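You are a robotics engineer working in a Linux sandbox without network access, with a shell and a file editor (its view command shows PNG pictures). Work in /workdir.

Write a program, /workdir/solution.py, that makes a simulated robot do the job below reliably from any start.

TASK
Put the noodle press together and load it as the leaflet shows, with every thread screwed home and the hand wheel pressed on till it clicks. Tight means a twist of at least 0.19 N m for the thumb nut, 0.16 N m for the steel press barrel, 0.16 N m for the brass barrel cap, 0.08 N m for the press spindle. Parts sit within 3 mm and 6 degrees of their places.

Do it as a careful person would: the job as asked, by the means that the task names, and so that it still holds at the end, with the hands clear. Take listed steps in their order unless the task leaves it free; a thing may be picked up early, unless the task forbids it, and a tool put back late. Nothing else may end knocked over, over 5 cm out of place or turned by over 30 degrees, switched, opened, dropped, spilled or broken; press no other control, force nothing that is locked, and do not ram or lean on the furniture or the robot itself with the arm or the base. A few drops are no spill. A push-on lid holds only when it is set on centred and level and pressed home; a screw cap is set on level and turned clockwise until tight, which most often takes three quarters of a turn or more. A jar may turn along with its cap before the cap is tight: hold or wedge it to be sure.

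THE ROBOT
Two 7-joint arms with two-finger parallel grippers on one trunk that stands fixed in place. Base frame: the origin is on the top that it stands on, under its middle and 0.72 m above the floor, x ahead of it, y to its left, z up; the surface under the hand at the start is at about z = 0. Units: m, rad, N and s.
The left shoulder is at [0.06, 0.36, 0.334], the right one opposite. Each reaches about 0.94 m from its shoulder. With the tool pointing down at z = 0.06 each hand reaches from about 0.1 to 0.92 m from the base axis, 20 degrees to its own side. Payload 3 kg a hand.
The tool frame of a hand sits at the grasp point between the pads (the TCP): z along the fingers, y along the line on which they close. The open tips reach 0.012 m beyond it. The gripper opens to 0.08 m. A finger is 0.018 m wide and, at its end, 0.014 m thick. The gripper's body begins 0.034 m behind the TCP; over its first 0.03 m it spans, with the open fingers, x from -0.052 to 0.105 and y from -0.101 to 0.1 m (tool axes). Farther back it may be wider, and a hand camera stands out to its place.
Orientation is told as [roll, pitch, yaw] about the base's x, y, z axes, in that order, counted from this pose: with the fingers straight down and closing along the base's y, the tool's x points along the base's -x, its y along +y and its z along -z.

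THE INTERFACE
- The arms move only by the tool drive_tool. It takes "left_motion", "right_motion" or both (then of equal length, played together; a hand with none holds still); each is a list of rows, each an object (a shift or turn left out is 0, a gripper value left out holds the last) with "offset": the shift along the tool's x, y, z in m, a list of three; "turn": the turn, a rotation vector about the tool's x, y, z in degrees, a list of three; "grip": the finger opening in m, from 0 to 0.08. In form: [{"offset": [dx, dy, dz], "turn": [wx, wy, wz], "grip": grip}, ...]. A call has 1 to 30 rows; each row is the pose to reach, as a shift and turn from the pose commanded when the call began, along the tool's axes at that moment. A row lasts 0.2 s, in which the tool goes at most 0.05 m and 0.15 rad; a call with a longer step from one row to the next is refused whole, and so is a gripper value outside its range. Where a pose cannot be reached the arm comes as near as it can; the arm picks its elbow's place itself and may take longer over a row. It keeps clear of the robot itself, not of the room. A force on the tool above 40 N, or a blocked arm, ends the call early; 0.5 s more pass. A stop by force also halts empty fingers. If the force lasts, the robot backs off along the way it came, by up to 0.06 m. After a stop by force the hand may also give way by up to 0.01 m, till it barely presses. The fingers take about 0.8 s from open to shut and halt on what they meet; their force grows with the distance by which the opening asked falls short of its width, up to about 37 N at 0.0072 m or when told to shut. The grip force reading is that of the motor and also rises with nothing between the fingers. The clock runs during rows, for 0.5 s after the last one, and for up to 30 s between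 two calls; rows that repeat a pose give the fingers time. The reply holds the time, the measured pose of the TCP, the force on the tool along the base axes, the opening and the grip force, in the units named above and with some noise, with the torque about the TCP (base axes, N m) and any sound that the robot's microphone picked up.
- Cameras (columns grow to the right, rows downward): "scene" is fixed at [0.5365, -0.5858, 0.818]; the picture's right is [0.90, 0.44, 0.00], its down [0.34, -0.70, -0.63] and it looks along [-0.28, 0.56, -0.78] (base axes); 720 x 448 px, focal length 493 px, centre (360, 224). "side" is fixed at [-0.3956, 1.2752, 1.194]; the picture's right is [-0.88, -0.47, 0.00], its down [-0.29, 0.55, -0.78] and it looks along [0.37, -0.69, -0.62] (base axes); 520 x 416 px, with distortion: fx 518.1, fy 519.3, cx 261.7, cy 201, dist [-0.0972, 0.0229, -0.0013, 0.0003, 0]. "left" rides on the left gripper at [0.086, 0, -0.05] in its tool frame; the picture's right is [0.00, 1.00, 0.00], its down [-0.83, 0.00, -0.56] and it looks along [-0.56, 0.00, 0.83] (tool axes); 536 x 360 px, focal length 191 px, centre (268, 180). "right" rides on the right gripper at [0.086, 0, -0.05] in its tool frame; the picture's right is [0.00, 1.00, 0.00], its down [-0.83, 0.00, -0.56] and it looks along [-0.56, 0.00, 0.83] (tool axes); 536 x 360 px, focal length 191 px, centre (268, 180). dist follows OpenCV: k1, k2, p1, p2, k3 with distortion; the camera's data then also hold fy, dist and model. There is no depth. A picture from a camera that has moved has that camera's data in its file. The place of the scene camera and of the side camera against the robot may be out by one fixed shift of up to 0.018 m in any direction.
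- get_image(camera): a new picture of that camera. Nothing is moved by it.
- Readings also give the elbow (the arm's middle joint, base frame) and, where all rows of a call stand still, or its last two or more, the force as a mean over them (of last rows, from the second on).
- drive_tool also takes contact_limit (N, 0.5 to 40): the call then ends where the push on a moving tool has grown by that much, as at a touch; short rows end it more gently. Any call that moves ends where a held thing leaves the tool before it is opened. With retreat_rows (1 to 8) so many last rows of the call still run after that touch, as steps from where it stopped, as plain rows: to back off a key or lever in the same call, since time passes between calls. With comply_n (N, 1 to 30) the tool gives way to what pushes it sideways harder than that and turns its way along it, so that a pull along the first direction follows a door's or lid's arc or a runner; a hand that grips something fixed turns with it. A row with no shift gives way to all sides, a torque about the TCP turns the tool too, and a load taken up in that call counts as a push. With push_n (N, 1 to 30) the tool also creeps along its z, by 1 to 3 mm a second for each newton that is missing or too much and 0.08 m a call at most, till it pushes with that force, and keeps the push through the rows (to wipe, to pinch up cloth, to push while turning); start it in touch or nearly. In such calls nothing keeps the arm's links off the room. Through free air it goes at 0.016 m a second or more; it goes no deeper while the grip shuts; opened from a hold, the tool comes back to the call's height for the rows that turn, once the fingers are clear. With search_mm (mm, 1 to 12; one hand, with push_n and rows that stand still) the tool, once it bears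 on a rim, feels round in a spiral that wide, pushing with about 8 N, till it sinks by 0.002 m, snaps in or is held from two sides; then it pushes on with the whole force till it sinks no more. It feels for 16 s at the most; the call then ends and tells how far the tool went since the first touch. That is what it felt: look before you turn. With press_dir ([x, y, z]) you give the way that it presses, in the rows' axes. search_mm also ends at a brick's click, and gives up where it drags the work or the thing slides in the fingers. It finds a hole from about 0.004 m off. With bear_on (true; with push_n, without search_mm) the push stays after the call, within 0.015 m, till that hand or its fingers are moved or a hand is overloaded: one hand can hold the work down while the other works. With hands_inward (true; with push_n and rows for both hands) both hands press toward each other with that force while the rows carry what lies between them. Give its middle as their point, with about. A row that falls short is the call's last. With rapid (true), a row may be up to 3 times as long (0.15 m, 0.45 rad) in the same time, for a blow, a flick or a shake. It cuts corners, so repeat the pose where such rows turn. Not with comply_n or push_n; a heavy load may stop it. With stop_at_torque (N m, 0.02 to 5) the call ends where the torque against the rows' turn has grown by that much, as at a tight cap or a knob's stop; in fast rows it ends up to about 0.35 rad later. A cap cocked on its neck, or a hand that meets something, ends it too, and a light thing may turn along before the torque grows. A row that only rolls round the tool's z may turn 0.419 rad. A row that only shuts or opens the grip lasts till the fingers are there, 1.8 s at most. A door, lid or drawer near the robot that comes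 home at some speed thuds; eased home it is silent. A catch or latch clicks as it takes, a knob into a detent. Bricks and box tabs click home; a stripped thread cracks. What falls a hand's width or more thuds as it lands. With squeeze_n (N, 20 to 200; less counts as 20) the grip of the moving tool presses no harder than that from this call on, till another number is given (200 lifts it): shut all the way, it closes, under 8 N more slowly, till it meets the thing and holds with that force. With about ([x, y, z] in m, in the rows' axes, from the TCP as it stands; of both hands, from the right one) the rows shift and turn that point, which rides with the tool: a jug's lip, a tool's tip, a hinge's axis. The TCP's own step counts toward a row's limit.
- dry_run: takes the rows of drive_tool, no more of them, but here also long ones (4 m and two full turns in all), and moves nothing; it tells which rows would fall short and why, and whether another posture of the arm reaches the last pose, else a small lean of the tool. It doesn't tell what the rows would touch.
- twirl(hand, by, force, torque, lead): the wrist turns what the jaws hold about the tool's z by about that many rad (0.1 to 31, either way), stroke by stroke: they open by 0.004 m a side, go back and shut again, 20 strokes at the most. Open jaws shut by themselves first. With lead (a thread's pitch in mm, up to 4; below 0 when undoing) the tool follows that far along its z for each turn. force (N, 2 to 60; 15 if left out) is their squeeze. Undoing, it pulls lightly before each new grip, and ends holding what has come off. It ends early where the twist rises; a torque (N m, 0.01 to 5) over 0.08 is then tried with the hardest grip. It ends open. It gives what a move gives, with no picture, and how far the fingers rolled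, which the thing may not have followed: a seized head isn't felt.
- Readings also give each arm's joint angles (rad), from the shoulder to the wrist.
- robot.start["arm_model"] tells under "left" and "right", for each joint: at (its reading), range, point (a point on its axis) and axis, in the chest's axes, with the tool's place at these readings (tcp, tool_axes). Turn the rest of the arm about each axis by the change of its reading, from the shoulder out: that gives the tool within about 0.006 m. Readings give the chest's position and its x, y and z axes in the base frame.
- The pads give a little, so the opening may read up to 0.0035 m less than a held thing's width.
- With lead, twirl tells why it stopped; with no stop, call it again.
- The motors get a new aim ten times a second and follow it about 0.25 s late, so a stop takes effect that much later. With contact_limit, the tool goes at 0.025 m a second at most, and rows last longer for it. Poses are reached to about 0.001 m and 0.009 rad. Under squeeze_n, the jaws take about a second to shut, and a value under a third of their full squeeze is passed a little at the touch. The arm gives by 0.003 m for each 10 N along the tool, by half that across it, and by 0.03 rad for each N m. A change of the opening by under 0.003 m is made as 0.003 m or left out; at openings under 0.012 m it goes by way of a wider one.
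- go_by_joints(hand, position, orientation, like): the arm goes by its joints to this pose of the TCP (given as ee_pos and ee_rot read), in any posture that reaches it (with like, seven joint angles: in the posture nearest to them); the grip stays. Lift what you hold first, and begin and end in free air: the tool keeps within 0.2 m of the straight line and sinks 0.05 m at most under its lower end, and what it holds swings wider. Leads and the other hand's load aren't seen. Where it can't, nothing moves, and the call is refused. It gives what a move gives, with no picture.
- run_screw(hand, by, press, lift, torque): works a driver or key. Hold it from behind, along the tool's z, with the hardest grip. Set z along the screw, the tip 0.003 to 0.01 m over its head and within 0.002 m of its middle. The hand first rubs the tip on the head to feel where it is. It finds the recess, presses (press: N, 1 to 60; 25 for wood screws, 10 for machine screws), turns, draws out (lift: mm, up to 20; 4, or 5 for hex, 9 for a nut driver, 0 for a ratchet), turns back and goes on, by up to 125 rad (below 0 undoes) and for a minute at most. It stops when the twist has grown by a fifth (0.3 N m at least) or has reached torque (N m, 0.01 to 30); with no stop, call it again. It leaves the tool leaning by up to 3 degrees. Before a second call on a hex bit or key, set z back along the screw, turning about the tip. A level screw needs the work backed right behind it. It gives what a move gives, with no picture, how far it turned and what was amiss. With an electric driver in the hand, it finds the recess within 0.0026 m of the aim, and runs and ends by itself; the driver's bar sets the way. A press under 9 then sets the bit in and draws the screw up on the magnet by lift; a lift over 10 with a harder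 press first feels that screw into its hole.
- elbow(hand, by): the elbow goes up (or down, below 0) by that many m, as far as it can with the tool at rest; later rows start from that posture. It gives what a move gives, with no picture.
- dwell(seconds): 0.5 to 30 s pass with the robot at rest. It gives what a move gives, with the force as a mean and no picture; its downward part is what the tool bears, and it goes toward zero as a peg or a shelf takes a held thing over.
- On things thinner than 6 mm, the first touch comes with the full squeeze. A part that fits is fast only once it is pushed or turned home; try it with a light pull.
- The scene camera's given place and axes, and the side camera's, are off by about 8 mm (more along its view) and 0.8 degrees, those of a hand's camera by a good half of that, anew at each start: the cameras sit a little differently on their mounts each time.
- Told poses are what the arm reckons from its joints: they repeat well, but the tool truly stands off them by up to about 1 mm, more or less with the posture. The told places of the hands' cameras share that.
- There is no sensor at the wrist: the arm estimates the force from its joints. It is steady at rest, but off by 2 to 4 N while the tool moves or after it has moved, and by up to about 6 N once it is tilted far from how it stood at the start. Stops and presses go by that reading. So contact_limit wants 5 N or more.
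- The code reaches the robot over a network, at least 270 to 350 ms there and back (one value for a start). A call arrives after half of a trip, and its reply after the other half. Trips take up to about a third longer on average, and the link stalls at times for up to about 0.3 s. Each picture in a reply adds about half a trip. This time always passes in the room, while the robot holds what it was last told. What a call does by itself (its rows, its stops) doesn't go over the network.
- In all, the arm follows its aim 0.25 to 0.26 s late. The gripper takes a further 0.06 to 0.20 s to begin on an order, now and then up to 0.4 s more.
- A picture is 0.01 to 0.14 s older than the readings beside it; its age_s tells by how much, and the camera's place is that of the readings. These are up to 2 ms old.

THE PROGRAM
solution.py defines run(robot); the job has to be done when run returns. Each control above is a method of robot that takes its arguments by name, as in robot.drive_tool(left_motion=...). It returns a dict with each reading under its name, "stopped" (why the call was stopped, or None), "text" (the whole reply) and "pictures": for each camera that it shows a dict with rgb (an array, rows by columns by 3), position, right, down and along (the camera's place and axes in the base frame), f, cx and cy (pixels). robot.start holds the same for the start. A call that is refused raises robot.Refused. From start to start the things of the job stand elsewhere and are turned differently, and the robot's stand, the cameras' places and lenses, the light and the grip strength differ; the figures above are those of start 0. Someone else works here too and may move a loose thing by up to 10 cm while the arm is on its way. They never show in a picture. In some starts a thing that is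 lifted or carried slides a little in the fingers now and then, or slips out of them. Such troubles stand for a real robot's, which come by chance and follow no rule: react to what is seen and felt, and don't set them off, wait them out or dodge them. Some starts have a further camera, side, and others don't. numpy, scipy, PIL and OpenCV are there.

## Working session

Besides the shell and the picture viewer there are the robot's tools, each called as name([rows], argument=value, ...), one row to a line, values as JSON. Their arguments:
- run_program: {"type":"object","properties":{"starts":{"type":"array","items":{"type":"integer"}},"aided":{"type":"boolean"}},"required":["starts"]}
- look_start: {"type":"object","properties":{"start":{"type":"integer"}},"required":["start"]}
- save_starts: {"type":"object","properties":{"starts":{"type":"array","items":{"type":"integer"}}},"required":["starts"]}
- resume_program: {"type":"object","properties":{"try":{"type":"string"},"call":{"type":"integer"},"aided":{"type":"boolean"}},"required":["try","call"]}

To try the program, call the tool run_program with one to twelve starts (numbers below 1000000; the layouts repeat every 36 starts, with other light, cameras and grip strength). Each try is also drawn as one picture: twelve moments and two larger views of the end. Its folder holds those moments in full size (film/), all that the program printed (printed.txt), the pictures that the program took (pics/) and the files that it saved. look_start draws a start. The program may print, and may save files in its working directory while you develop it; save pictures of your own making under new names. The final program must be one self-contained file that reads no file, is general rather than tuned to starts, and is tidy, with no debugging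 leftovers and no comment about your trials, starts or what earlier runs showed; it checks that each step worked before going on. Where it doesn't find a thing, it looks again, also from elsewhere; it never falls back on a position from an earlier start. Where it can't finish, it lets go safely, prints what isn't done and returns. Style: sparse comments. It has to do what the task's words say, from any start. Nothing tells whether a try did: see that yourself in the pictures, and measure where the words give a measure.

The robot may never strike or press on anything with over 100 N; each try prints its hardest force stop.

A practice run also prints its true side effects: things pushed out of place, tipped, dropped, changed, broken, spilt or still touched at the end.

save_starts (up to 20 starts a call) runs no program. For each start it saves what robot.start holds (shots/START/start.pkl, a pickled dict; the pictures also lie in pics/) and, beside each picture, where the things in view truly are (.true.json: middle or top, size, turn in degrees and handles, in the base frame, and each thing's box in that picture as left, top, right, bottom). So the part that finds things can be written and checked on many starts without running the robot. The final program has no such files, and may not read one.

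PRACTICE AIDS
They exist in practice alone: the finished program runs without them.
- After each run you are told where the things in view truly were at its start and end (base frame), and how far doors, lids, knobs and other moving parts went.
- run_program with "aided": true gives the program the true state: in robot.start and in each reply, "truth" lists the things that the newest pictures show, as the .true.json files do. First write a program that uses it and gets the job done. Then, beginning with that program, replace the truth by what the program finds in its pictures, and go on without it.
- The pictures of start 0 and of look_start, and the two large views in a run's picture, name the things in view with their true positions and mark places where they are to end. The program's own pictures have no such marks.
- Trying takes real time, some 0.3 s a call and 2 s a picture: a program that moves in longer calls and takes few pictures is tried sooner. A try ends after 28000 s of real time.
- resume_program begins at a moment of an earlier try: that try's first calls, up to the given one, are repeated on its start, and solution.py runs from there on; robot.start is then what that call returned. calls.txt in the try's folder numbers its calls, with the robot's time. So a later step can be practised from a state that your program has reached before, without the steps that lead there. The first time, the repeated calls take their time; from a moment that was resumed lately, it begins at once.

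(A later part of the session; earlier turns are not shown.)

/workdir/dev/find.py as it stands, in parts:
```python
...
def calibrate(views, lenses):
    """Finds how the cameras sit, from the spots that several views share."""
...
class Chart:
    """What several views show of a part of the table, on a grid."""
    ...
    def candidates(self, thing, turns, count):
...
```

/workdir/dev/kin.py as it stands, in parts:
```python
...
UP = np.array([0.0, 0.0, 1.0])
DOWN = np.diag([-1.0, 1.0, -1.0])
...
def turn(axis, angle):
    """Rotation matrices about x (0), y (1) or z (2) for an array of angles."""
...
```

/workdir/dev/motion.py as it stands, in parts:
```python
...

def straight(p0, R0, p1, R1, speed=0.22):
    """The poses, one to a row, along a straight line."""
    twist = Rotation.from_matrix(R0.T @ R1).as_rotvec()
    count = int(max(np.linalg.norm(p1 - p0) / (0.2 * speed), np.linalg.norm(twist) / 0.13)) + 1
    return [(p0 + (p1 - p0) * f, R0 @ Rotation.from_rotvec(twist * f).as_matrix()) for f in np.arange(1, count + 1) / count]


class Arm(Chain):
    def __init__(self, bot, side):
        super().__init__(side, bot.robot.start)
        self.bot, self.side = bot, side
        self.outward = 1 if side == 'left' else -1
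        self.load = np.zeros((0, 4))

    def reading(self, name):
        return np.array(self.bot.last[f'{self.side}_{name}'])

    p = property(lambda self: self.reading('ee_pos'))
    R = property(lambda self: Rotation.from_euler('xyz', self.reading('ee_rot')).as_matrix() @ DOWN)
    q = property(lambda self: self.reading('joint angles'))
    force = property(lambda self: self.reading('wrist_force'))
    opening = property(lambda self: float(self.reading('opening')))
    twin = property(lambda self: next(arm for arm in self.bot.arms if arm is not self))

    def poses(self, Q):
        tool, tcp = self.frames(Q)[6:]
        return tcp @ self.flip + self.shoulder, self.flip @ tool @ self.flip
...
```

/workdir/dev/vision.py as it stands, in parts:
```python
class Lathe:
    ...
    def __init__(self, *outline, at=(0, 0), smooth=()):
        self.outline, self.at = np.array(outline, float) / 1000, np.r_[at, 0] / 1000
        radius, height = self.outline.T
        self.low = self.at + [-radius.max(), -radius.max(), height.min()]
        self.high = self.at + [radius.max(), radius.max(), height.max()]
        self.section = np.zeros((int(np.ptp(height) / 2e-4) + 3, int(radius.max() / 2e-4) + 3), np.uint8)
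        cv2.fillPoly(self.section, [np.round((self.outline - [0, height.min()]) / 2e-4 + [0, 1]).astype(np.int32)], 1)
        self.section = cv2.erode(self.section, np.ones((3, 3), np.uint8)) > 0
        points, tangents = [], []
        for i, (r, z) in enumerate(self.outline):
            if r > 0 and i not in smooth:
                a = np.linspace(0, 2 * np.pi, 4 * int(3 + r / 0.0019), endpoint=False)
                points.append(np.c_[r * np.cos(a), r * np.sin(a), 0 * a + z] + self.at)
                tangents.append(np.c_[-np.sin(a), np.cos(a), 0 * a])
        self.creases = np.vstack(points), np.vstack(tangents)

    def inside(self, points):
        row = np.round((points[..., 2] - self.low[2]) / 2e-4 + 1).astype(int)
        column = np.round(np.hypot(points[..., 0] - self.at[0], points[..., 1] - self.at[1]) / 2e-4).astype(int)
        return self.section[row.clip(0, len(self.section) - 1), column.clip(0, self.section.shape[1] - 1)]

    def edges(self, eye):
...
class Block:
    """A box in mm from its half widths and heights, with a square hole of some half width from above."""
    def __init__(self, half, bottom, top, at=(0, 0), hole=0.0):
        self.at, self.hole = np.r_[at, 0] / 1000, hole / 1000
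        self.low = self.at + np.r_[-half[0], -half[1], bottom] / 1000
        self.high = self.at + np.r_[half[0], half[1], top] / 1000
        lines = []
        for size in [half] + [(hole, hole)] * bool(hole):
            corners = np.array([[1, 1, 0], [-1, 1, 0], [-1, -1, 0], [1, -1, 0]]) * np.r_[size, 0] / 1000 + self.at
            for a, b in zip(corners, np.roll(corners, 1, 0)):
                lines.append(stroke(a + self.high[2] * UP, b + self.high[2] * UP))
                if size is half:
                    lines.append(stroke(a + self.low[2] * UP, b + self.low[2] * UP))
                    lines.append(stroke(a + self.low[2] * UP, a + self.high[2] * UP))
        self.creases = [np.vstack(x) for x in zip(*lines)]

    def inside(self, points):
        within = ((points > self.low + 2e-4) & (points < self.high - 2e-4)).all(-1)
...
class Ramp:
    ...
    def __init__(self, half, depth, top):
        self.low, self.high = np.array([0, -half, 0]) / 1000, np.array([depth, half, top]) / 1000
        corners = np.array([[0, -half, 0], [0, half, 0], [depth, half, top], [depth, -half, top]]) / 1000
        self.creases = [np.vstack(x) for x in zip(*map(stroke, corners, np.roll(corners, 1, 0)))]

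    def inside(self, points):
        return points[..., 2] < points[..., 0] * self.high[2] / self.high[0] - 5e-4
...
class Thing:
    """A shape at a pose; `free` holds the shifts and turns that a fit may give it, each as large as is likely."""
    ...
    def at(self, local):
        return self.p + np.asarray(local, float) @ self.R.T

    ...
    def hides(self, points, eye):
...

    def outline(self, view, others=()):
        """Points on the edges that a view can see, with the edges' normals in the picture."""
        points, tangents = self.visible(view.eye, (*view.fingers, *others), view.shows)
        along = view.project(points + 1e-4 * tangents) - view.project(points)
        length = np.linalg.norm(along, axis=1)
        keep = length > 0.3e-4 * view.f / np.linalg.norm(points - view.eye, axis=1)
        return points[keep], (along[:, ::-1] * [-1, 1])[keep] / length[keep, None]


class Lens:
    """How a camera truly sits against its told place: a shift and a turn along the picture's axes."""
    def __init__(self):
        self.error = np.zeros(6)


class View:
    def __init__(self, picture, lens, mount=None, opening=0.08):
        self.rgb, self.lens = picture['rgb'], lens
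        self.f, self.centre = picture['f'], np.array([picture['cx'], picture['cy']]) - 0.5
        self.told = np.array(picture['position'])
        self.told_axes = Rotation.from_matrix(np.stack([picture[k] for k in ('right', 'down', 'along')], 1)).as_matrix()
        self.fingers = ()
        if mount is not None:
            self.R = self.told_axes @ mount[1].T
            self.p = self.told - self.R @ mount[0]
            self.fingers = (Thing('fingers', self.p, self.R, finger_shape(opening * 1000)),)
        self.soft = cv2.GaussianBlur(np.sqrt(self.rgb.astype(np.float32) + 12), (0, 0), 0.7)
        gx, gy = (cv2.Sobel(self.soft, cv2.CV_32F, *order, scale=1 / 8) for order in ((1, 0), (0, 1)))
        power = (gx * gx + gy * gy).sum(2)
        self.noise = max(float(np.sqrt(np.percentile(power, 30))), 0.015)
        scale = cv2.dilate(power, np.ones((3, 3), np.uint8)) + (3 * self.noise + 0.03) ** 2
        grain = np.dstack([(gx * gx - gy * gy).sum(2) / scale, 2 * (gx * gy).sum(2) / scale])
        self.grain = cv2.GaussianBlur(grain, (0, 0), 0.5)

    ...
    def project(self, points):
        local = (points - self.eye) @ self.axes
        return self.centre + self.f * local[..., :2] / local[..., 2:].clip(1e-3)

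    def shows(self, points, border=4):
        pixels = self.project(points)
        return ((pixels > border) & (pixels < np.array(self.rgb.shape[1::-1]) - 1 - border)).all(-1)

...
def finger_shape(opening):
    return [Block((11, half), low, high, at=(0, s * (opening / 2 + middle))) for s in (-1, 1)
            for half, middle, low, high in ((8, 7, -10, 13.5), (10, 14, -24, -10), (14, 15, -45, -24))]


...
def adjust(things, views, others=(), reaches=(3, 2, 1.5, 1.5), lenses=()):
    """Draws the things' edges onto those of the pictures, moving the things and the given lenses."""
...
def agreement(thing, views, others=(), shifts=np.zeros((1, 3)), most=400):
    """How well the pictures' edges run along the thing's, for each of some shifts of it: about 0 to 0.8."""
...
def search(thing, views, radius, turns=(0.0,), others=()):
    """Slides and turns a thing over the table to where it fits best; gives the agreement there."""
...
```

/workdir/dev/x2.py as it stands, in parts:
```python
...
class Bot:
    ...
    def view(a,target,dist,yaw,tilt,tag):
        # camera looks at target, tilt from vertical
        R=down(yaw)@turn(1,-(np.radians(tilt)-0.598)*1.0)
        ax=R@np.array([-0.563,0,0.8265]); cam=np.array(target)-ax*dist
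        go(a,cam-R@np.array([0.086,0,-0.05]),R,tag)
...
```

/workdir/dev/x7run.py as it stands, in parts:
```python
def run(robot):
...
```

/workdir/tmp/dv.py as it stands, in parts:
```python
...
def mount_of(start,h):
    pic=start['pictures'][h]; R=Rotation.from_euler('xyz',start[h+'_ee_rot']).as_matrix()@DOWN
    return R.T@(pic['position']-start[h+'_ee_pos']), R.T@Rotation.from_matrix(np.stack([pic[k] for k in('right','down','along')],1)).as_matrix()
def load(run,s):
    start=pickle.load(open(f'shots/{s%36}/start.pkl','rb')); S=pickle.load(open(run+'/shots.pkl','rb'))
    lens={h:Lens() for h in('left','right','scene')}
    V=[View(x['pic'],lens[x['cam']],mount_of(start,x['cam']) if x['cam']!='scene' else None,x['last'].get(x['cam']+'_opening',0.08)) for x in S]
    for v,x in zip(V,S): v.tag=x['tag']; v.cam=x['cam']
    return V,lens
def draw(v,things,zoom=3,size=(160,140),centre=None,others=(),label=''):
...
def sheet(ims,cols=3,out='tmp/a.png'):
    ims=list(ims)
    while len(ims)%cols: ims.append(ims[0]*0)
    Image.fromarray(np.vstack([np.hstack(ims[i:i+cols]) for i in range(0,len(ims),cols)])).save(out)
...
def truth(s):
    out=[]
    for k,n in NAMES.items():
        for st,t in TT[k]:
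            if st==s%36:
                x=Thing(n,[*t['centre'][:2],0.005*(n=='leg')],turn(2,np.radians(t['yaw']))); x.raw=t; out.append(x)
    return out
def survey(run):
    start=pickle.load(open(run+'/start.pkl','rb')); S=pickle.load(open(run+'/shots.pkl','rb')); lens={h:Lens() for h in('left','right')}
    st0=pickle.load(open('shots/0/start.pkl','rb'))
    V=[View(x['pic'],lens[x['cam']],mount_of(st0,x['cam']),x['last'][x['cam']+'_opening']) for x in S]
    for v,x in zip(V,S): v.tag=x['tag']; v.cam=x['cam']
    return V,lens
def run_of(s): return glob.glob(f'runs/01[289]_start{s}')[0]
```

View /workdir/tmp/a.png

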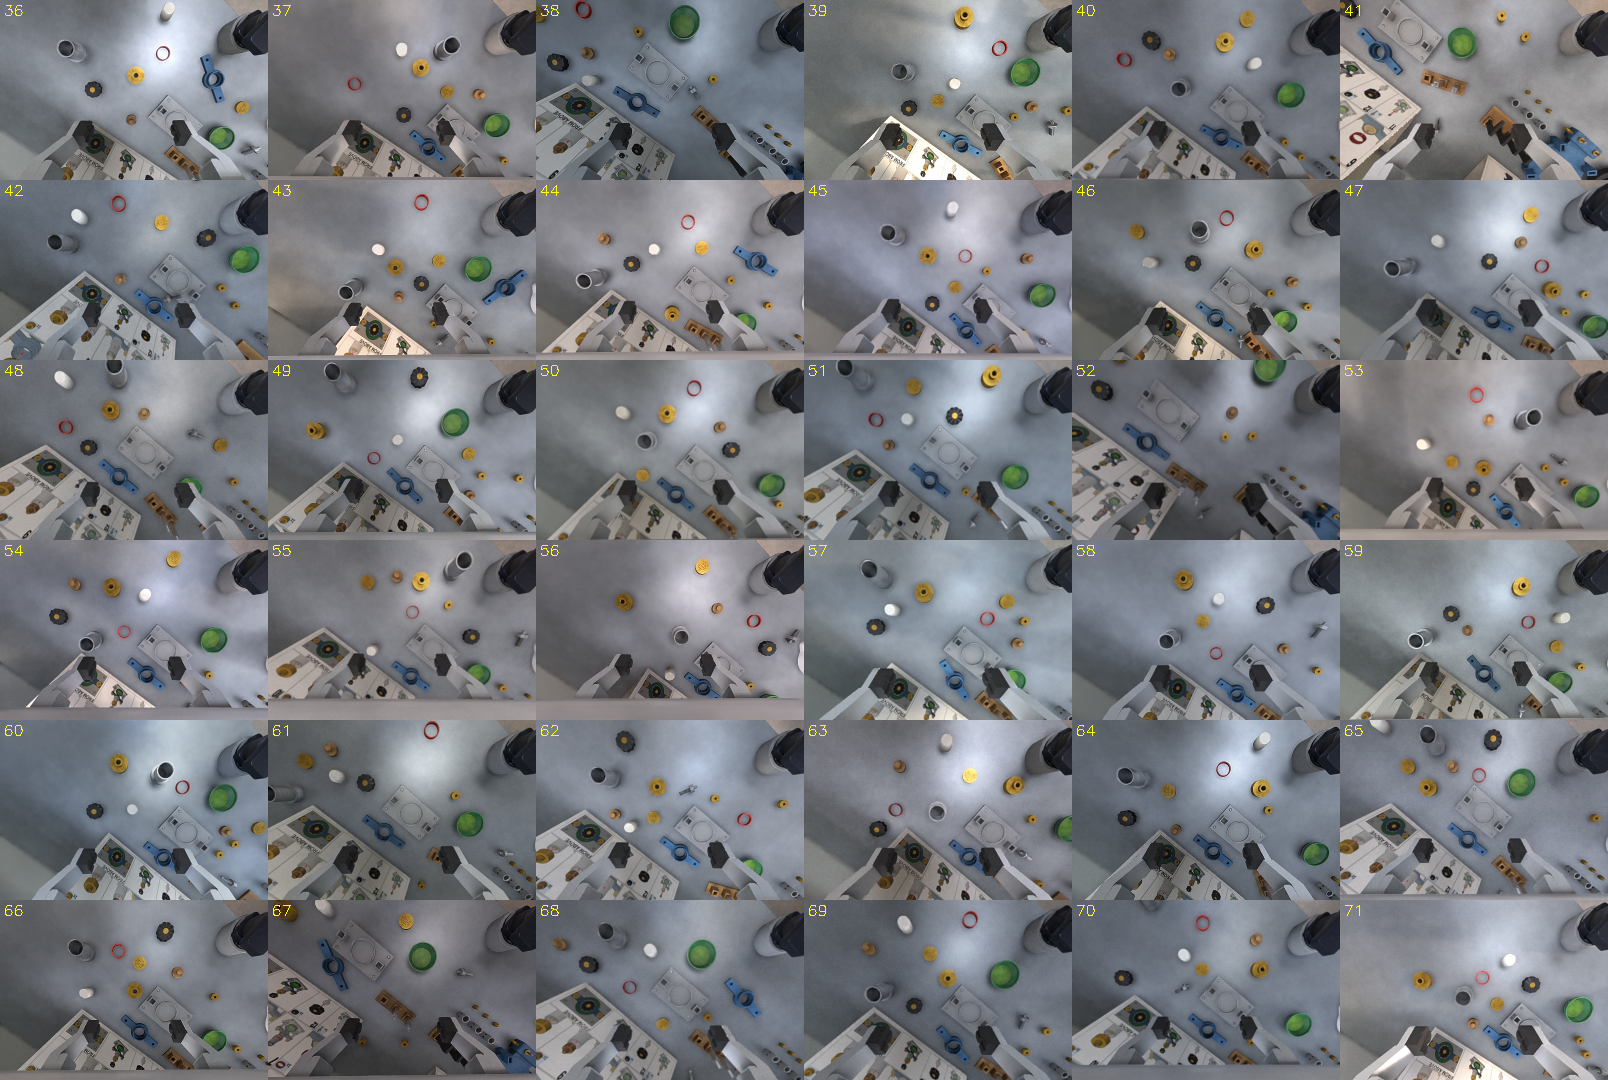

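```bash
cd /workdir && cat > tmp/u2.py <<'E'
exec(open('/workdir/tmp/dv.py').read())
for s in range(36,72,2):
    st=pickle.load(open(run_of(s)+'/start.pkl','rb'))
    print(s,*[ (mount_of(st,h)[0]*1000,mount_of(st,h)[1][:,2]) for h in('left','right')],st['chest position'],np.round(st['arm_model']['left']['point'][0],3))
E
python tmp/u2.py
```

```text
36 (array([ 87.5,   0.5, -50.4]), array([-0.56, -0.  ,  0.83])) (array([ 85.5,   0. , -50.2]), array([-0.56, -0.  ,  0.83])) [-0.0001, 0.0001, 0.3339] [0.06 0.36 0.  ]
38 (array([ 85.8 ,   1.25, -50.4 ]), array([-0.56,  0.  ,  0.83])) (array([ 85.7 ,  -0.53, -50.  ]), array([-0.56, -0.  ,  0.83])) [0.0001, 0.0, 0.334] [0.06 0.36 0.  ]
40 (array([ 85.4 ,   0.37, -50.5 ]), array([-0.56,  0.  ,  0.83])) (array([ 86.4,  -0.5, -50.1]), array([-0.56,  0.  ,  0.83])) [0.0001, 0.0001, 0.3339] [0.06 0.36 0.  ]
42 (array([ 87.6,   0.9, -49.8]), array([-0.56, -0.  ,  0.83])) (array([ 85.7 ,  -0.26, -49.83]), array([-0.56, -0.  ,  0.83])) [0.0, 0.0, 0.334] [0.06 0.36 0.  ]
44 (array([ 86.5 ,  -1.2 , -50.33]), array([-0.56,  0.  ,  0.83])) (array([ 86.8,   0.7, -49.9]), array([-0.56,  0.  ,  0.83])) [0.0001, 0.0, 0.334] [0.06 0.36 0.  ]
46 (array([ 86.9,   1.1, -50.4]), array([-0.56, -0.  ,  0.83])) (array([ 85.5,   0. , -50.3]), array([-0.56, -0.  ,  0.83])) [-0.0001, 0.0003, 0.3341] [0.06 0.36 0.  ]
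48 (array([ 86.3,   1.4, -50.3]), array([-0.56,  0.  ,  0.83])) (array([ 85.7 ,  -0.4 , -50.03]), array([-0.56,  0.  ,  0.83])) [-0.0, -0.0001, 0.334] [0.06 0.36 0.  ]
50 (array([ 87.1,  -0.6, -50.5]), array([-0.56, -0.  ,  0.83])) (array([ 86.2,   0.5, -50. ]), array([-0.56,  0.  ,  0.83])) [-0.0, 0.0002, 0.3342] [0.06 0.36 0.  ]
52 (array([ 86.7 ,  -1.05, -50.4 ]), array([-0.56, -0.  ,  0.83])) (array([ 86.3 ,   0.26, -50.57]), array([-0.56,  0.  ,  0.83])) [-0.0001, -0.0001, 0.3339] [0.06 0.36 0.  ]
54 (array([ 85.3,  -1. , -50.4]), array([-0.56, -0.  ,  0.83])) (array([ 87.1,  -0.2, -50.2]), array([-0.56,  0.  ,  0.83])) [0.0001, -0.0, 0.334] [0.06 0.36 0.  ]
56 (array([ 86.9 ,   1.07, -50.13]), array([-0.56, -0.  ,  0.83])) (array([ 84. ,   0. , -47.7]), array([-0.56,  0.  ,  0.83])) [0.0002, -0.0, 0.334] [0.06 0.36 0.  ]
58 (array([ 87.7 ,  -0.12, -50.3 ]), array([-0.56, -0.  ,  0.83])) (array([ 85.9,   0.5, -50. ]), array([-0.56,  0.  ,  0.83])) [0.0, -0.0, 0.3341] [0.06 0.36 0.  ]
60 (array([ 87.3,   0. , -50.4]), array([-0.56, -0.  ,  0.83])) (array([ 85.7,   0.4, -50. ]), array([-0.56, -0.  ,  0.83])) [-0.0, 0.0, 0.3341] [0.06 0.36 0.  ]
62 (array([ 87.1,   0.4, -50.2]), array([-0.56,  0.  ,  0.83])) (array([ 85.6,   0.6, -50.2]), array([-0.56, -0.  ,  0.83])) [-0.0001, -0.0001, 0.3339] [0.06 0.36 0.  ]
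64 (array([ 87.6,   0.1, -50.6]), array([-0.56,  0.  ,  0.83])) (array([ 85.8,   0.5, -49.9]), array([-0.56, -0.  ,  0.83])) [0.0001, 0.0001, 0.334] [0.06 0.36 0.  ]
66 (array([ 85.2,   0.1, -50.2]), array([-0.56,  0.  ,  0.83])) (array([ 86.4,  -0.5, -50.1]), array([-0.56,  0.  ,  0.83])) [0.0001, -0.0, 0.3339] [0.06 0.36 0.  ]
68 (array([ 86.3,  -0.8, -50.2]), array([-0.56, -0.  ,  0.83])) (array([ 86.6 ,   0.53, -50.3 ]), array([-0.56, -0.  ,  0.83])) [0.0, 0.0001, 0.334] [0.06 0.36 0.  ]
70 (array([ 87. ,  -0.7, -50.4]), array([-0.56,  0.  ,  0.83])) (array([ 86.1 ,   0.77, -50.13]), array([-0.56,  0.  ,  0.83])) [-0.0001, -0.0001, 0.334] [0.06 0.36 0.  ]
```

```bash
cd /workdir && cat > tmp/u2.py <<'E'
exec(open('/workdir/tmp/dv.py').read())
for s in (36,38,44,56,58,55,71):
    S=pickle.load(open(run_of(s)+'/shots.pkl','rb'))
    for h in('left','right'):
        M=[mount_of(dict(x['last'],pictures={h:x['pic']}),h) for x in S if x['cam']==h]
        P=np.array([m[0] for m in M])*1000; A=Rotation.from_matrix([m[1] for m in M])
        print(s,h,P.mean(0),P.std(0),np.round(A.mean().as_matrix()[:,2],4).tolist(),np.round(A.mean().as_matrix()[:,0],4).tolist(),(A*A.mean().inv()).magnitude().max()*1000)
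    V,lens=survey(run_of(s)); calibrate(V,list(lens.values())); print([l.error*1000 for l in lens.values()])
E
python tmp/u2.py
```

```text
36 left [ 86.34  -0.01 -50.2 ] [1.05 0.79 0.25] [-0.5624, -0.0003, 0.8269] [-0.0015, 1.0, -0.0007] 3.1342478062406887
36 right [ 86.03  -0.07 -50.25] [0.54 0.5  0.18] [-0.5625, -0.0007, 0.8268] [-0.0019, 1.0, -0.0005] 3.354926176526192
[array([ 2.57, -5.47,  2.27, -2.78,  9.66, -9.07]), array([ 0.09,  0.93,  3.01,  3.23, 11.41, -1.12])]
38 left [ 86.14   0.2  -50.31] [0.86 1.17 0.31] [-0.5624, -0.0001, 0.8269] [-0.0006, 1.0, -0.0003] 1.4966257340113773
38 right [ 86.12  -0.08 -50.07] [0.37 0.63 0.21] [-0.5621, -0.0002, 0.827] [-0.0006, 1.0, -0.0001] 1.426068415938049
[array([ 2.23,  4.56, -0.88,  5.37,  1.49,  6.45]), array([-1.26,  0.53,  3.46, -8.78, -3.99,  0.21])]
44 left [ 86.2   -0.17 -50.3 ] [0.81 1.3  0.37] [-0.5623, 0.0003, 0.8269] [0.0008, 1.0, 0.0002] 2.0599841929334004
44 right [ 86.12   0.07 -50.04] [0.38 0.67 0.1 ] [-0.5623, 0.0003, 0.8269] [0.0011, 1.0, 0.0003] 1.9871340502242698
[array([ 1.9 , -1.21,  4.82,  7.16, -1.15,  7.74]), array([-1.56, -3.03, -3.81,  4.19,  3.9 ,  5.23])]
56 left [ 86.37   0.05 -50.26] [0.78 0.62 0.23] [-0.5622, 0.0005, 0.827] [0.0011, 1.0, 0.0002] 3.2037753558761004
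56 right [ 84.42  -0.01 -47.84] [0.42 0.45 0.15] [-0.562, 0.0001, 0.8271] [0.001, 1.0, 0.0006] 2.5969502775757474
[array([ -3.14,   2.18,  -8.02,  -8.88, -10.89,  -7.17]), array([  2.96,   3.99, -15.77,  -2.17,   5.4 ,  -0.73])]
58 left [ 86.27  -0.04 -50.16] [0.87 0.92 0.15] [-0.5624, -0.0, 0.8269] [-0.0004, 1.0, -0.0002] 1.63930664369998
58 right [ 86.09   0.03 -50.23] [0.56 0.54 0.24] [-0.5623, -0.0, 0.8269] [-0.0002, 1.0, -0.0001] 1.9093689178742657
[array([ 0.19, -4.74,  2.95, -1.64, -8.1 ,  6.42]), array([-3.15, -2.34,  7.98,  6.92, -0.54,  3.52])]
55 left [ 86.14  -0.22 -50.36] [0.56 0.76 0.23] [-0.5623, 0.0007, 0.8269] [0.0017, 1.0, 0.0003] 1.546906800095058
55 right [ 86.3    0.08 -50.22] [0.38 0.5  0.16] [-0.5624, 0.0005, 0.8269] [0.0011, 1.0, 0.0001] 1.6159366623206208
[array([-2.86, -0.83,  9.45,  1.21,  0.66,  6.95]), array([ 2.73,  3.56, -4.92, -4.21, -1.77,  0.52])]
71 left [ 86.24   0.03 -50.18] [1.   0.85 0.23] [-0.5626, 0.0003, 0.8267] [0.0003, 1.0, -0.0001] 1.626299530105974
71 right [ 86.    -0.05 -50.31] [0.64 0.43 0.18] [-0.5623, 0.0005, 0.8269] [0.0005, 1.0, -0.0003] 1.8828370244587211
[array([-1.59, -2.01,  0.91, -9.34,  1.37, -9.61]), array([ 0.51,  0.37, 12.09, -0.65,  0.48,  5.75])]
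```

```bash
cd /workdir && cat > tmp/u2.py <<'E'
exec(open('/workdir/tmp/dv.py').read())
for s in (36,44):
    S=pickle.load(open(run_of(s)+'/shots.pkl','rb')); st=pickle.load(open(run_of(s)+'/start.pkl','rb'))
    S=[dict(cam=h,pic=st['pictures'][h],last=st) for h in('left','right')]+S
    for x in S:
        h=x['cam']; pic=x['pic']; R=Rotation.from_euler('xyz',x['last'][h+'_ee_rot']).as_matrix()@DOWN; p=np.array(x['last'][h+'_ee_pos'])
        A=Rotation.from_matrix(np.stack([pic[k] for k in('right','down','along')],1)).as_matrix()
        M=np.array([[0,-.8269,-.5623],[1,0,0],[0,-.5623,.8269]])
        print(s,h,p*1000,(pic['position']-(p+R@[.0862,0,-.0502]))*1000,Rotation.from_matrix(A@M.T@R.T).as_rotvec()*1000,x['last'][h+'_ee_rot'],pic.get('age_s'))
print(pic.keys(),pic['position'],pic['right'])
E
python tmp/u2.py
```

```text
36 left [418.7 449.9 354.9] [-1.3  0.5  0.2] [-1.26 -2.16 -2.29] [0.0, 0.0, 0.0] 0.115
36 right [633.9  -0.9 338.2] [0.7 0.  0. ] [-1.69 -2.38 -0.95] [0.0, 0.0, 0.0] 0.096
36 left [284.3 642.1 240.7] [-0.95  0.91  0.02] [-2.04 -0.82 -1.7 ] [-0.007, 0.448, 0.9] 0.094
36 left [417.6 395.7 239.1] [-1.28  0.56  0.22] [-1.08 -2.32 -1.3 ] [0.002, 0.457, 0.099] 0.094
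36 left [335.6 127.9 240.3] [-1.2   0.75  0.22] [-1.68 -1.8  -1.37] [0.005, 0.448, -0.693] 0.119
36 left [156.   14.1 241.1] [-1.25  0.45  0.32] [-0.69 -2.2  -1.92] [-0.005, 0.448, -1.305] 0.102
36 left [249.8 -13.9 240.1] [-1.11  0.73  0.25] [-2.33 -1.64 -1.84] [-0.004, -0.004, 2.189] 0.097
36 left [440.2  99.  258.9] [-1.17  0.7   0.1 ] [-2.35 -2.24 -1.63] [0.008, 0.0, 2.683] 0.087
36 left [472.3 444.2 260.8] [-1.01  0.86  0.34] [-1.09 -1.93 -1.33] [-0.003, 0.003, -2.803] 0.087
36 left [321.  689.  240.1] [-0.9   0.62  0.25] [-1.01 -2.99 -1.23] [0.0, 0.199, -0.606] 0.088
36 right [ 283.5 -642.   239.5] [ 0.83  0.41 -0.25] [-1.83 -2.77 -2.88] [-0.005, 0.451, -0.9] 0.107
36 right [ 417.5 -395.7  240.7] [0.81 0.33 0.1 ] [-1.85 -1.88 -1.57] [0.002, 0.45, -0.1] 0.1
36 right [ 334.5 -128.4  239.6] [ 0.76  0.2  -0.21] [-0.67 -1.64 -2.24] [-0.004, 0.452, 0.703] 0.102
36 right [156.8 -11.6 240.5] [ 0.88  0.24 -0.1 ] [-1.22 -1.62 -2.29] [0.0, 0.45, 1.299] 0.105
36 right [250.3  14.  239.7] [ 0.33  0.23 -0.13] [-1.16 -3.09 -1.58] [0.005, -0.002, -2.187] 0.107
36 right [439.9 -99.8 258.6] [ 0.6   0.41 -0.15] [-1.42 -2.36 -0.99] [-0.005, -0.004, -2.686] 0.102
36 right [ 472.7 -443.   260.5] [0.51 0.37 0.13] [-0.71 -2.46 -1.1 ] [-0.005, 0.002, 2.805] 0.106
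36 right [ 321.  -688.6  239.5] [ 0.74  0.2  -0.12] [-0.78 -2.7  -1.29] [-0.002, 0.208, 0.597] 0.114
44 left [518.5 426.7 265.9] [-0.3  -1.2   0.13] [ 0.81 -0.64  0.91] [0.0, 0.002, 0.0] 0.074
44 right [667.3 -65.9 320.6] [-0.6  0.7 -0.3] [1.42 0.5  1.1 ] [0.0, 0.0, 0.0] 0.095
44 left [284.3 642.1 240.1] [-0.58 -1.5   0.2 ] [0.55 1.18 0.7 ] [-0.003, 0.45, 0.897] 0.095
44 left [418.3 396.  239.1] [-0.29 -1.58 -0.12] [ 1.32 -0.07  1.34] [0.005, 0.454, 0.106] 0.095
44 left [335.2 128.3 240. ] [-0.56 -1.36  0.1 ] [0.57 1.32 1.17] [0.004, 0.443, -0.7] 0.096
44 left [156.   13.3 240.5] [-0.42 -1.48  0.28] [0.53 0.09 0.7 ] [-0.007, 0.454, -1.304] 0.098
44 left [251.  -14.1 240.6] [-0.66 -1.53  0.17] [0.03 0.16 0.09] [0.002, -0.002, 2.187] 0.071
44 left [439.5  99.9 260.3] [-0.65 -1.45  0.1 ] [ 1.28  1.32 -0.12] [-0.004, 0.0, 2.679] 0.091
44 left [469.7 444.  259.2] [-0.32 -1.52  0.06] [1.1  1.85 0.75] [-0.002, -0.003, -2.794] 0.091
44 left [322.2 688.9 239.4] [-0.42 -1.49  0.02] [1.3  1.01 1.27] [-0.003, 0.194, -0.606] 0.097
44 right [ 284.1 -642.7  239.8] [-0.49  0.45 -0.  ] [1.1  1.25 0.11] [0.004, 0.443, -0.895] 0.086
44 right [ 419.2 -395.7  240.2] [-0.1   0.72 -0.07] [1.12 1.28 0.34] [0.002, 0.455, -0.101] 0.071
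44 right [ 335.9 -128.7  240. ] [-0.36  0.7  -0.34] [1.9 0.1 0.9] [-0.005, 0.449, 0.693] 0.085
44 right [156.3 -13.9 240.3] [-0.6   0.57 -0.2 ] [ 0.63 -0.07  1.04] [0.002, 0.45, 1.306] 0.087
44 right [250.3  14.2 239.8] [-0.74  0.77  0.  ] [ 0.7  -0.16  0.83] [0.0, -0.007, -2.183] 0.083
44 right [ 439.8 -100.2  260.6] [-0.49  0.35 -0.17] [0.7  1.03 1.34] [-0.002, 0.002, -2.684] 0.069
44 right [ 472.  -443.7  260.1] [-0.43  0.73 -0.17] [1.71 0.03 0.81] [0.002, 0.002, 2.799] 0.076
44 right [ 321.3 -688.8  239.7] [-0.5   0.4  -0.25] [ 0.46 -0.69  2.44] [0.004, 0.203, 0.598] 0.087
dict_keys(['position', 'right', 'down', 'along', 'f', 'cx', 'cy', 'age_s', 'rgb']) [ 0.26 -0.73  0.31] [-0.56  0.83  0.  ]
```

```bash
cd /workdir
python - <<'E'
import re
s=open('dev/vision.py').read()
s=s.replace('''        self.creases = np.vstack(points), np.vstack(tangents)

    def inside(self, points):
        row''','''        self.creases = np.vstack(points), np.vstack(tangents)
        a = np.arange(16) * np.pi / 8
        self.skin = self.at + np.array([[r * np.cos(b), r * np.sin(b), z] for b in a
                                        for r, z in (self.outline + np.roll(self.outline, 1, 0)) / 2])

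    def inside(self, points):
        row''')
s=s.replace('''        self.creases = [np.vstack(x) for x in zip(*lines)]
''','''        self.creases = [np.vstack(x) for x in zip(*lines)]
        self.skin = 0.8 * self.creases[0][::4] * [1, 1, 0] + 0.2 * self.at + self.high[2] * UP
''')
s=s.replace('''        self.creases = [np.vstack(x) for x in zip(*map(stroke, corners, np.roll(corners, 1, 0)))]
''','''        self.creases = [np.vstack(x) for x in zip(*map(stroke, corners, np.roll(corners, 1, 0)))]
        self.skin = 0.98 * self.creases[0][::8] + 0.02 * corners.mean(0)
''')
s=s.replace('''    def outline(self, view, others=()):''','''    def colours(self, view, others=()):
        """The logarithms of the colours that a view shows on the thing, against those of the table."""
        points = self.at(np.vstack([solid.skin for solid in self.shape]))
        points = points[view.shows(points)]
        for thing in (self, *view.fingers, *others):
            points = points[~thing.hides(points, view.eye)]
        pixels = np.round(view.project(points)).astype(int)
        return np.log((view.rgb[pixels[:, 1], pixels[:, 0]] + 10.0) / (view.lens.grey + 10))

    def outline(self, view, others=()):''')
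s=s.replace('''        self.error = np.zeros(6)
''','''        self.error, self.grey = np.zeros(6), np.ones(3)
''')
s=s.replace('''    return [Block((11, half), low, high, at=(0, s * (opening / 2 + middle))) for s in (-1, 1)
            for half, middle, low, high in ((8, 7, -10, 13.5), (10, 14, -24, -10), (14, 15, -45, -24))]''','''    return [Block((24, 102), -60, -34)] + [
        Block((11, half), low, high, at=(0, s * (opening / 2 + middle))) for s in (-1, 1)
        for half, middle, low, high in ((8, 7, -10, 13.5), (10, 14, -24, -10), (14, 15, -45, -24))]''')
open('dev/vision.py','w').write(s)
s=open('dev/motion.py').read()
s=s.replace('''        self.load = np.zeros((0, 4))

    def reading''','''        self.load = np.zeros((0, 4))
        self.shift, self.skew = np.zeros(3), np.eye(3)

    def reading''')
s=s.replace('''    p = property(lambda self: self.reading('ee_pos'))
    R = property(lambda self: Rotation.from_euler('xyz', self.reading('ee_rot')).as_matrix() @ DOWN)''','''    p = property(lambda self: self.reading('ee_pos') + self.shift)
    R = property(lambda self: self.skew @ Rotation.from_euler('xyz', self.reading('ee_rot')).as_matrix() @ DOWN)''')
s=s.replace('''def straight(p0''','''def picture_axes(picture):
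    return Rotation.from_matrix(np.stack([picture[k] for k in ('right', 'down', 'along')], 1)).as_matrix()


def mounting(shots):
    """From (picture, p, R): the camera's place and axes on the tool, and the shift and skew of the pose readings."""
    axes, places = np.array([picture_axes(x[0]) for x in shots]), np.array([x[0]['position'] - x[1] for x in shots])
    R, skew = np.array([x[2] for x in shots]), np.eye(3)
    for _ in range(12):
        mount = Rotation.from_matrix((skew @ R).swapaxes(1, 2) @ axes).mean().as_matrix()
        skew = Rotation.from_matrix(axes @ (R @ mount).swapaxes(1, 2)).mean().as_matrix()
    slopes = np.vstack([np.c_[skew @ x, np.eye(3)] for x in R] + [0.15 * np.eye(6)[3:]])
    solved = np.linalg.lstsq(slopes, np.r_[places.ravel(), 0, 0, 0], rcond=None)[0]
    return (solved[:3], mount), solved[3:], skew


def straight(p0''')
open('dev/motion.py','w').write(s)
s=open('dev/vision.py').read()
s=s.replace('''Rotation.from_matrix(np.stack([picture[k] for k in ('right', 'down', 'along')], 1)).as_matrix()''','picture_axes(picture)')
open('dev/vision.py','w').write(s)
s=open('tmp/dv.py').read()
s=s[:s.index('def survey(run)')]+'''def run_of(s): return glob.glob(f'runs/01[289]_start{s}')[0]
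def survey(run):
    S=pickle.load(open(run+'/shots.pkl','rb')); lens={h:Lens() for h in('left','right')}; V=[]
    for h in lens:
        shots=[(x['pic'],np.array(x['last'][h+'_ee_pos']),Rotation.from_euler('xyz',x['last'][h+'_ee_rot']).as_matrix()@DOWN) for x in S if x['cam']==h]
        m=lens[h].m=mounting(shots)
        V+=[View(x[0],lens[h],m[0],0.08) for x in shots]
        lens[h].grey=np.median([x[0]['rgb'][:240:8,::8] for x in shots],axis=(0,1,2))
    f=run+'/cal.pkl'
    try:
        for l,e in zip(lens.values(),pickle.load(open('tmp/cal_%s.pkl'%run.split('/')[1],'rb'))): l.error=e
    except FileNotFoundError:
        calibrate(V,list(lens.values())); pickle.dump([l.error for l in lens.values()],open('tmp/cal_%s.pkl'%run.split('/')[1],'wb'))
    return V,lens
'''
open('tmp/dv.py','w').write(s)
E
cat > tmp/u2.py <<'E'
exec(open('/workdir/tmp/dv.py').read())
for s in range(36,72):
    V,lens=survey(run_of(s))
    if s%4==0:
      for l in lens.values(): print(s,l.m[0][0]*1000,l.m[1]*1000,Rotation.from_matrix(l.m[2]).as_rotvec()*1000,l.error*1000,l.grey)
E
time python tmp/u2.py
```

```text
36 [ 86.21  -0.08 -50.43] [-1.    0.62 -0.01] [-1.43 -2.06 -0.34] [ 2.57 -5.47  2.27 -2.78  9.66 -9.07] [112. 118. 121.]
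36 [ 86.04  -0.12 -49.84] [0.87 0.26 0.29] [-1.04 -2.26 -0.36] [ 0.09  0.93  3.01  3.23 11.41 -1.12] [132. 136. 141.]
40 [ 86.09   0.   -50.42] [ 0.7   0.66 -0.11] [ 1.58  1.09 -1.  ] [-0.21  1.27 -2.42 -7.6   2.07 -6.81] [114. 120. 135.]
40 [ 86.07   0.05 -49.96] [-0.06 -0.45  0.2 ] [ 1.2   0.5  -0.29] [ 1.93 -0.92 -1.82 -8.23 -1.29 -4.27] [116. 120. 127.]
44 [ 86.16   0.03 -50.11] [-0.54 -1.45  0.19] [ 0.7   0.92 -0.32] [ 1.9  -1.21  4.82  7.16 -1.15  7.74] [133. 127. 134.]
44 [ 86.22   0.   -50.61] [-0.55  0.63 -0.54] [0.96 0.32 0.21] [-1.56 -3.03 -3.81  4.19  3.9   5.23] [148. 144. 148.]
48 [ 86.07   0.07 -50.03] [0.08 1.2  0.32] [ 1.16 -1.3  -0.15] [-1.89 -3.54 -3.99 -5.42  4.52  8.03] [103. 108. 118.]
48 [ 86.3   -0.09 -50.63] [ 0.57 -0.28 -0.51] [ 1.08 -1.25 -0.34] [-3.18 -0.13 -2.5   3.1  -4.27 -9.33] [119. 121. 126.]
52 [ 86.45   0.08 -51.13] [-0.41 -1.05 -0.85] [-0.15 -1.48  0.45] [-5.53  0.02  2.17  2.1  -2.67  6.28] [ 95. 105. 120.]
52 [ 86.09   0.03 -50.16] [-0.09  0.46  0.07] [-0.86 -1.95  0.35] [ 0.69 -1.5   9.18 -8.35 -3.53 -1.85] [104. 105. 110.]
56 [ 86.34  -0.01 -50.65] [-0.74  0.72 -0.25] [-1.07  0.89  0.3 ] [ -3.14   2.18  -8.02  -8.88 -10.89  -7.17] [141. 137. 142.]
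56 [ 84.49   0.04 -47.8 ] [ 0.48 -0.1  -0.05] [-1.37  0.96  0.45] [  2.96   3.99 -15.77  -2.17   5.4   -0.73] [117. 114. 119.]
60 [ 86.11  -0.02 -50.21] [-1.16 -0.16  0.07] [-0.57 -1.11 -0.08] [-2.29  2.84 -5.2  -0.43 -0.93 -4.12] [132. 139. 148.]
60 [ 86.06   0.04 -50.31] [0.52 0.44 0.01] [-0.65 -1.41 -0.1 ] [-0.76 -8.06  3.14  4.47  6.09 -6.44] [124. 133. 142.]
64 [ 86.34  -0.12 -51.06] [-1.14 -0.19 -0.65] [ 0.61  0.46 -0.63] [-2.82 -3.42 -6.69  1.6  10.75 -2.59] [124. 128. 135.]
64 [ 86.18  -0.01 -50.2 ] [ 0.28  0.52 -0.01] [0.47 0.76 0.21] [  1.4   -1.75   5.39 -10.     6.17  -8.75] [109. 115. 124.]
68 [ 86.03  -0.16 -49.75] [-0.25 -1.09  0.57] [-1.04  1.09  0.04] [-0.73  2.38  2.2  -6.62 10.96  8.74] [ 92.  97. 105.]
68 [ 86.    -0.01 -49.91] [-0.29  0.39  0.26] [ 0.05  1.07 -0.39] [-0.9  -4.54  3.53  4.39  8.7  -6.07] [111. 114. 122.]
real	1m6.991s
user	1m18.943s
sys	0m5.263s
```

```bash
cd /workdir && sed -i 's/\[0.15 \* np.eye(6)\[3:\]\]/[np.diag([0, 0, 0, 0.1, 0.1, 1])[3:]]/' dev/motion.py && cat > tmp/u3.py <<'E'
exec(open('/workdir/tmp/dv.py').read())
import time
def nearest(thing,views,n):
    def worth(v):
        pts=thing.at([[0,0,0.005]])
        if not v.shows(pts,12)[0] or v.fingers[0].hides(pts,v.eye)[0]: return 0
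        return 1/np.linalg.norm(v.eye-thing.p)
    return sorted([v for v in views if worth(v)],key=worth,reverse=True)[:n]
out=[]
for s in range(int(sys.argv[1]),72,2):
    V,lens=survey(run_of(s)); C=Chart(V,(-0.08,-0.95),(0.7,0.95)); T=truth(s)
    for n in ('leaflet','base','rack','bridge','dish','nut','die','ring','barrel','dough','piston','cap','wheel','spindle'):
        t=Thing(n,[0,0,0])
        turns={'leaflet':np.radians(np.arange(-10,10.1,1)),'base':np.arange(60)*np.pi/60,'rack':np.arange(60)*np.pi/60,'bridge':np.arange(48)*np.pi/48,'spindle':np.arange(36)*np.pi/18}.get(n,[0])
        if n=='spindle': t.R=turn(1,np.radians(80)); t.p=np.array([0,0,.0056])
        for k,c in enumerate(C.candidates(t,turns,14 if n=='spindle' else 7)):
            vs=nearest(c,V,4)
            if not vs: continue
            if n=='spindle': sc=search(c,vs,0.006,(-.1,0,.1))
            else: adjust([c],vs); sc=agreement(c,vs)[0]
            col=np.vstack([c.colours(v) for v in vs])
            m=c.at([0,0,.03]) if n=='spindle' else c.p
            d=min([np.linalg.norm((x.p-m)[:2]) for x in T if x.name==n]+[9])
            out.append(dict(s=s,n=n,k=k,vote=c.vote,sc=sc,col=np.median(col,0) if len(col) else np.zeros(3),d=d,p=m,yaw=c.yaw,nv=len(vs)))
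pickle.dump(out,open(f'tmp/cand{sys.argv[1]}.pkl','wb'))
E
export OMP_NUM_THREADS=1; time (python tmp/u3.py 36 & python tmp/u3.py 37; wait)
cat > tmp/u4.py <<'E'
import pickle,numpy as np
np.set_printoptions(precision=2,suppress=True,linewidth=170)
O=pickle.load(open('tmp/cand36.pkl','rb'))+pickle.load(open('tmp/cand37.pkl','rb'))
for n in ('bridge','dish','nut','die','ring','barrel','dough','piston','cap','wheel','spindle'):
    T=[o for o in O if o['n']==n and o['d']<0.008]; F=[o for o in O if o['n']==n and o['d']>0.008]
    ch=lambda o:np.r_[o['col'][0]-o['col'][1],o['col'][1]-o['col'][2],o['col'].mean()]
    c=np.array([ch(o) for o in T]); m=np.median(c,0)
    print(n,len(T),'rank',max(o['k'] for o in T),'vote',np.percentile([o['vote'] for o in T],[0,10,50]),'sc',np.percentile([o['sc'] for o in T],[0,10,50]),'d',np.percentile([o['d']*1000 for o in T],[50,100]),'col',m,c.min(0),c.max(0),'missing',sorted(set(range(36,72))-{o['s'] for o in T}))
    F=[o for o in F if np.linalg.norm((ch(o)-m)*[1,1,.3])<0.45]
    print('    false',[(o['s'],round(o['sc'],2),round(float(o['vote']),2),np.round(o['p'][:2],2).tolist()) for o in sorted(F,key=lambda o:-o['sc'])[:5]])
for n in('base','rack','leaflet'):
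    for k in range(4): print(n,k,np.percentile([o['sc'] for o in O if o['n']==n and o['k']==k],[0,10,50,90,100]),np.median([o['col'] for o in O if o['n']==n and o['k']==k],0))
E
python tmp/u4.py | sed 's/np.float64//g'
```

```text
bridge 36 rank 0 vote [0.22 0.27 0.29] sc [0.32 0.42 0.46] d [1.02 2.63] col [-0.29 -0.22 -0.35] [-0.34 -0.28 -0.58] [-0.22 -0.18 -0.13] missing []
    false [(53, (0.23), 0.19, [0.19, -0.24]), (37, (0.23), 0.19, [0.14, -0.62]), (38, (0.22), 0.12, [0.23, -0.84]), (71, (0.22), 0.17, [0.28, -0.13]), (57, (0.21), 0.18, [0.2, -0.04])]
dish 36 rank 0 vote [0.35 0.38 0.41] sc [0.47 0.48 0.51] d [1.03 3.17] col [-0.31  0.48 -0.31] [-0.42  0.34 -0.51] [-0.25  0.65 -0.16] missing []
    false [(46, (0.17), 0.18, [0.22, -0.64]), (55, (0.16), 0.17, [0.14, -0.64])]
nut 71 rank 1 vote [0.26 0.31 0.37] sc [0.38 0.48 0.57] d [1.22 3.74] col [ 0.23  0.69 -0.28] [ 0.15  0.53 -0.64] [ 0.26  0.8  -0.08] missing []
    false [(52, (0.56), 0.4, [0.2, -0.05]), (55, (0.29), 0.21, [0.21, -0.25]), (58, (0.27), 0.19, [0.21, 0.1]), (57, (0.27), 0.19, [0.19, 0.09]), (40, (0.26), 0.18, [0.31, -0.3])]
die 36 rank 1 vote [0.4  0.45 0.51] sc [0.51 0.62 0.69] d [1.1 3.5] col [ 0.22  0.69 -0.23] [ 0.14  0.35 -0.43] [0.26 0.78 0.12] missing []
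    false [(68, (0.43), 0.33, [0.42, 0.84]), (65, (0.43), 0.33, [0.42, 0.84]), (53, (0.4), 0.27, [0.36, -0.08]), (51, (0.39), 0.3, [0.42, -0.27]), (62, (0.39), 0.27, [0.15, -0.73])]
ring 36 rank 1 vote [0.37 0.42 0.44] sc [0.51 0.53 0.58] d [0.89 4.15] col [ 0.62  0.05 -0.35] [ 0.44 -0.01 -0.55] [ 0.77  0.12 -0.13] missing []
    false []
barrel 36 rank 4 vote [0.17 0.23 0.26] sc [0.28 0.36 0.41] d [0.85 2.86] col [ 0.   -0.   -0.16] [-0.01 -0.04 -0.27] [0.03 0.03 0.07] missing []
    false [(51, (0.3), 0.25, [0.22, -0.74]), (62, (0.29), 0.27, [0.23, -0.73]), (44, (0.28), 0.26, [0.22, -0.72]), (50, (0.27), 0.26, [0.22, -0.73]), (57, (0.27), 0.25, [0.22, -0.73])]
dough 36 rank 0 vote [0.25 0.26 0.3 ] sc [0.33 0.38 0.45] d [1.17 2.05] col [0.03 0.06 0.45] [-0.01  0.01  0.17] [0.05 0.09 0.59] missing []
    false [(56, (0.39), 0.2, [0.17, -0.05]), (50, (0.36), 0.23, [0.17, -0.06]), (66, (0.36), 0.19, [0.19, -0.06]), (53, (0.36), 0.22, [0.15, -0.54]), (45, (0.34), 0.21, [0.11, 0.07])]
piston 36 rank 2 vote [0.25 0.29 0.31] sc [0.35 0.41 0.47] d [1.14 2.6 ] col [ 0.24  0.32 -0.19] [ 0.2   0.25 -0.4 ] [0.28 0.39 0.04] missing []
    false [(45, (0.37), 0.29, [0.31, 0.26]), (71, (0.36), 0.31, [0.28, -0.13]), (57, (0.36), 0.31, [0.2, -0.04]), (45, (0.36), 0.3, [0.23, -0.09]), (57, (0.34), 0.3, [0.14, 0.05])]
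cap 36 rank 1 vote [0.28 0.31 0.36] sc [0.4  0.46 0.54] d [0.96 2.49] col [ 0.24  0.77 -0.36] [ 0.21  0.68 -0.52] [ 0.28  0.82 -0.07] missing []
    false [(42, (0.28), 0.21, [0.35, 0.19]), (56, (0.24), 0.2, [0.4, 0.29]), (68, (0.23), 0.18, [0.42, 0.84]), (53, (0.22), 0.19, [0.41, -0.16]), (66, (0.22), 0.19, [0.17, 0.09])]
wheel 36 rank 5 vote [0.25 0.28 0.35] sc [0.35 0.46 0.52] d [0.85 4.08] col [ 0.01  0.19 -0.67] [-0.01  0.1  -0.92] [ 0.05  0.4  -0.43] missing []
    false [(37, (0.4), 0.28, [0.14, -0.54]), (37, (0.4), 0.3, [0.22, -0.62]), (70, (0.39), 0.29, [0.14, -0.69]), (57, (0.39), 0.29, [0.22, -0.64]), (53, (0.39), 0.29, [0.14, -0.54])]
spindle 13 rank 13 vote [0.12 0.12 0.13] sc [0.2  0.24 0.3 ] d [1.42 2.21] col [-0.01 -0.   -0.24] [-0.02 -0.02 -0.51] [ 0.02  0.03 -0.13] missing [36, 37, 38, 39, 42, 43, 44, 46, 47, 49, 50, 51, 52, 54, 56, 59, 60, 61, 63, 64, 67, 68, 70]
    false [(53, (0.21), 0.13, [0.29, -0.94]), (71, (0.19), 0.16, [0.23, 0.7]), (45, (0.19), 0.18, [0.23, 0.7]), (58, (0.19), 0.15, [0.23, 0.7]), (56, (0.18), 0.16, [0.23, 0.7])]
base 0 [0.31 0.34 0.38 0.41 0.43] [0.05 0.05 0.04]
base 1 [0.12 0.14 0.17 0.2  0.22] [-0.79 -0.83 -0.86]
base 2 [0.08 0.11 0.14 0.17 0.23] [-0.    0.04 -0.01]
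base 3 [0.08 0.1  0.13 0.16 0.17] [0.   0.03 0.01]
rack 0 [0.26 0.3  0.35 0.38 0.4 ] [-0.11 -0.33 -0.61]
rack 1 [0.14 0.17 0.21 0.22 0.25] [-0.12 -0.27 -0.51]
rack 2 [0.08 0.11 0.19 0.22 0.23] [-0.05 -0.18 -0.47]
rack 3 [0.08 0.12 0.14 0.23 0.24] [-0.06 -0.17 -0.18]
leaflet 0 [0.35 0.41 0.47 0.55 0.59] [0.21 0.17 0.13]
leaflet 1 [0.26 0.37 0.45 0.53 0.67] [0.22 0.18 0.12]
leaflet 2 [0.16 0.27 0.36 0.49 0.54] [0.16 0.13 0.08]
leaflet 3 [0.17 0.21 0.3  0.46 0.53] [0.12 0.1  0.06]
real	3m2.347s
user	5m59.379s
sys	0m0.762s
```

```bash
cd /workdir && cat > tmp/u5.py <<'E'
exec(open('/workdir/tmp/dv.py').read())
def true_spindle(s):
    x=[t for t in truth(s) if t.name=='spindle'][0]; return x
ims=[]
for s in (36,37,38,42,44,50):
    V,lens=survey(run_of(s)); x=true_spindle(s); print(x.raw)
    vs=sorted([v for v in V if v.shows(x.p[None],12)[0] and not v.fingers[0].hides(x.p[None],v.eye)[0]],key=lambda v:np.linalg.norm(v.eye-x.p))[:4]
    ims+=[draw(v,[],5,(64,56),v.project(x.p+[0,0,.01]),label=str(s)) for v in vs]
S=pickle.load(open('runs/017_start0/shots.pkl','rb')); print([x['tag'] for x in S])
for x in S[:4]: ims.append(cv2.resize(x['pic']['rgb'][60:340,108:428],(320,280)))
sheet(ims,4)
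E
python tmp/u5.py
```

```text
{'name': 'press spindle', 'centre': [0.221, 0.336, 0.011], 'size': [0.025, 0.025, 0.059], 'yaw': -13.0, 'tilt': 80, 'foot_top_z': [-0.007, 0.029]}
{'name': 'press spindle', 'centre': [0.344, 0.248, 0.011], 'size': [0.025, 0.025, 0.059], 'yaw': -55.0, 'tilt': 80, 'foot_top_z': [-0.007, 0.029], 'box': [123, 40, 148, 68]}
{'name': 'press spindle', 'centre': [0.288, -0.071, 0.011], 'size': [0.025, 0.025, 0.059], 'yaw': 75.0, 'tilt': 80, 'foot_top_z': [-0.007, 0.029]}
{'name': 'press spindle', 'centre': [0.322, 0.024, 0.015], 'size': [0.025, 0.025, 0.059], 'yaw': -32.0, 'tilt': 99, 'foot_top_z': [-0.002, 0.032]}
{'name': 'press spindle', 'centre': [0.553, 0.222, 0.011], 'size': [0.025, 0.025, 0.059], 'yaw': 10.0, 'tilt': 80, 'foot_top_z': [-0.007, 0.029], 'box': [217, 141, 234, 167]}
{'name': 'press spindle', 'centre': [0.298, 0.102, 0.014], 'size': [0.025, 0.025, 0.059], 'yaw': 150.0, 'tilt': 96, 'foot_top_z': [-0.004, 0.032]}
['pre spindle', 'pre spindle', 'hold spindle', 'again', 'in', 'in', 'in2', 'after spindle', 'after spindle', 'at spindle', 'after spindle', 'after spindle', 'pre wheel', 'hold wheel', 'wheel on', 'pressed', 'after wheel']
```

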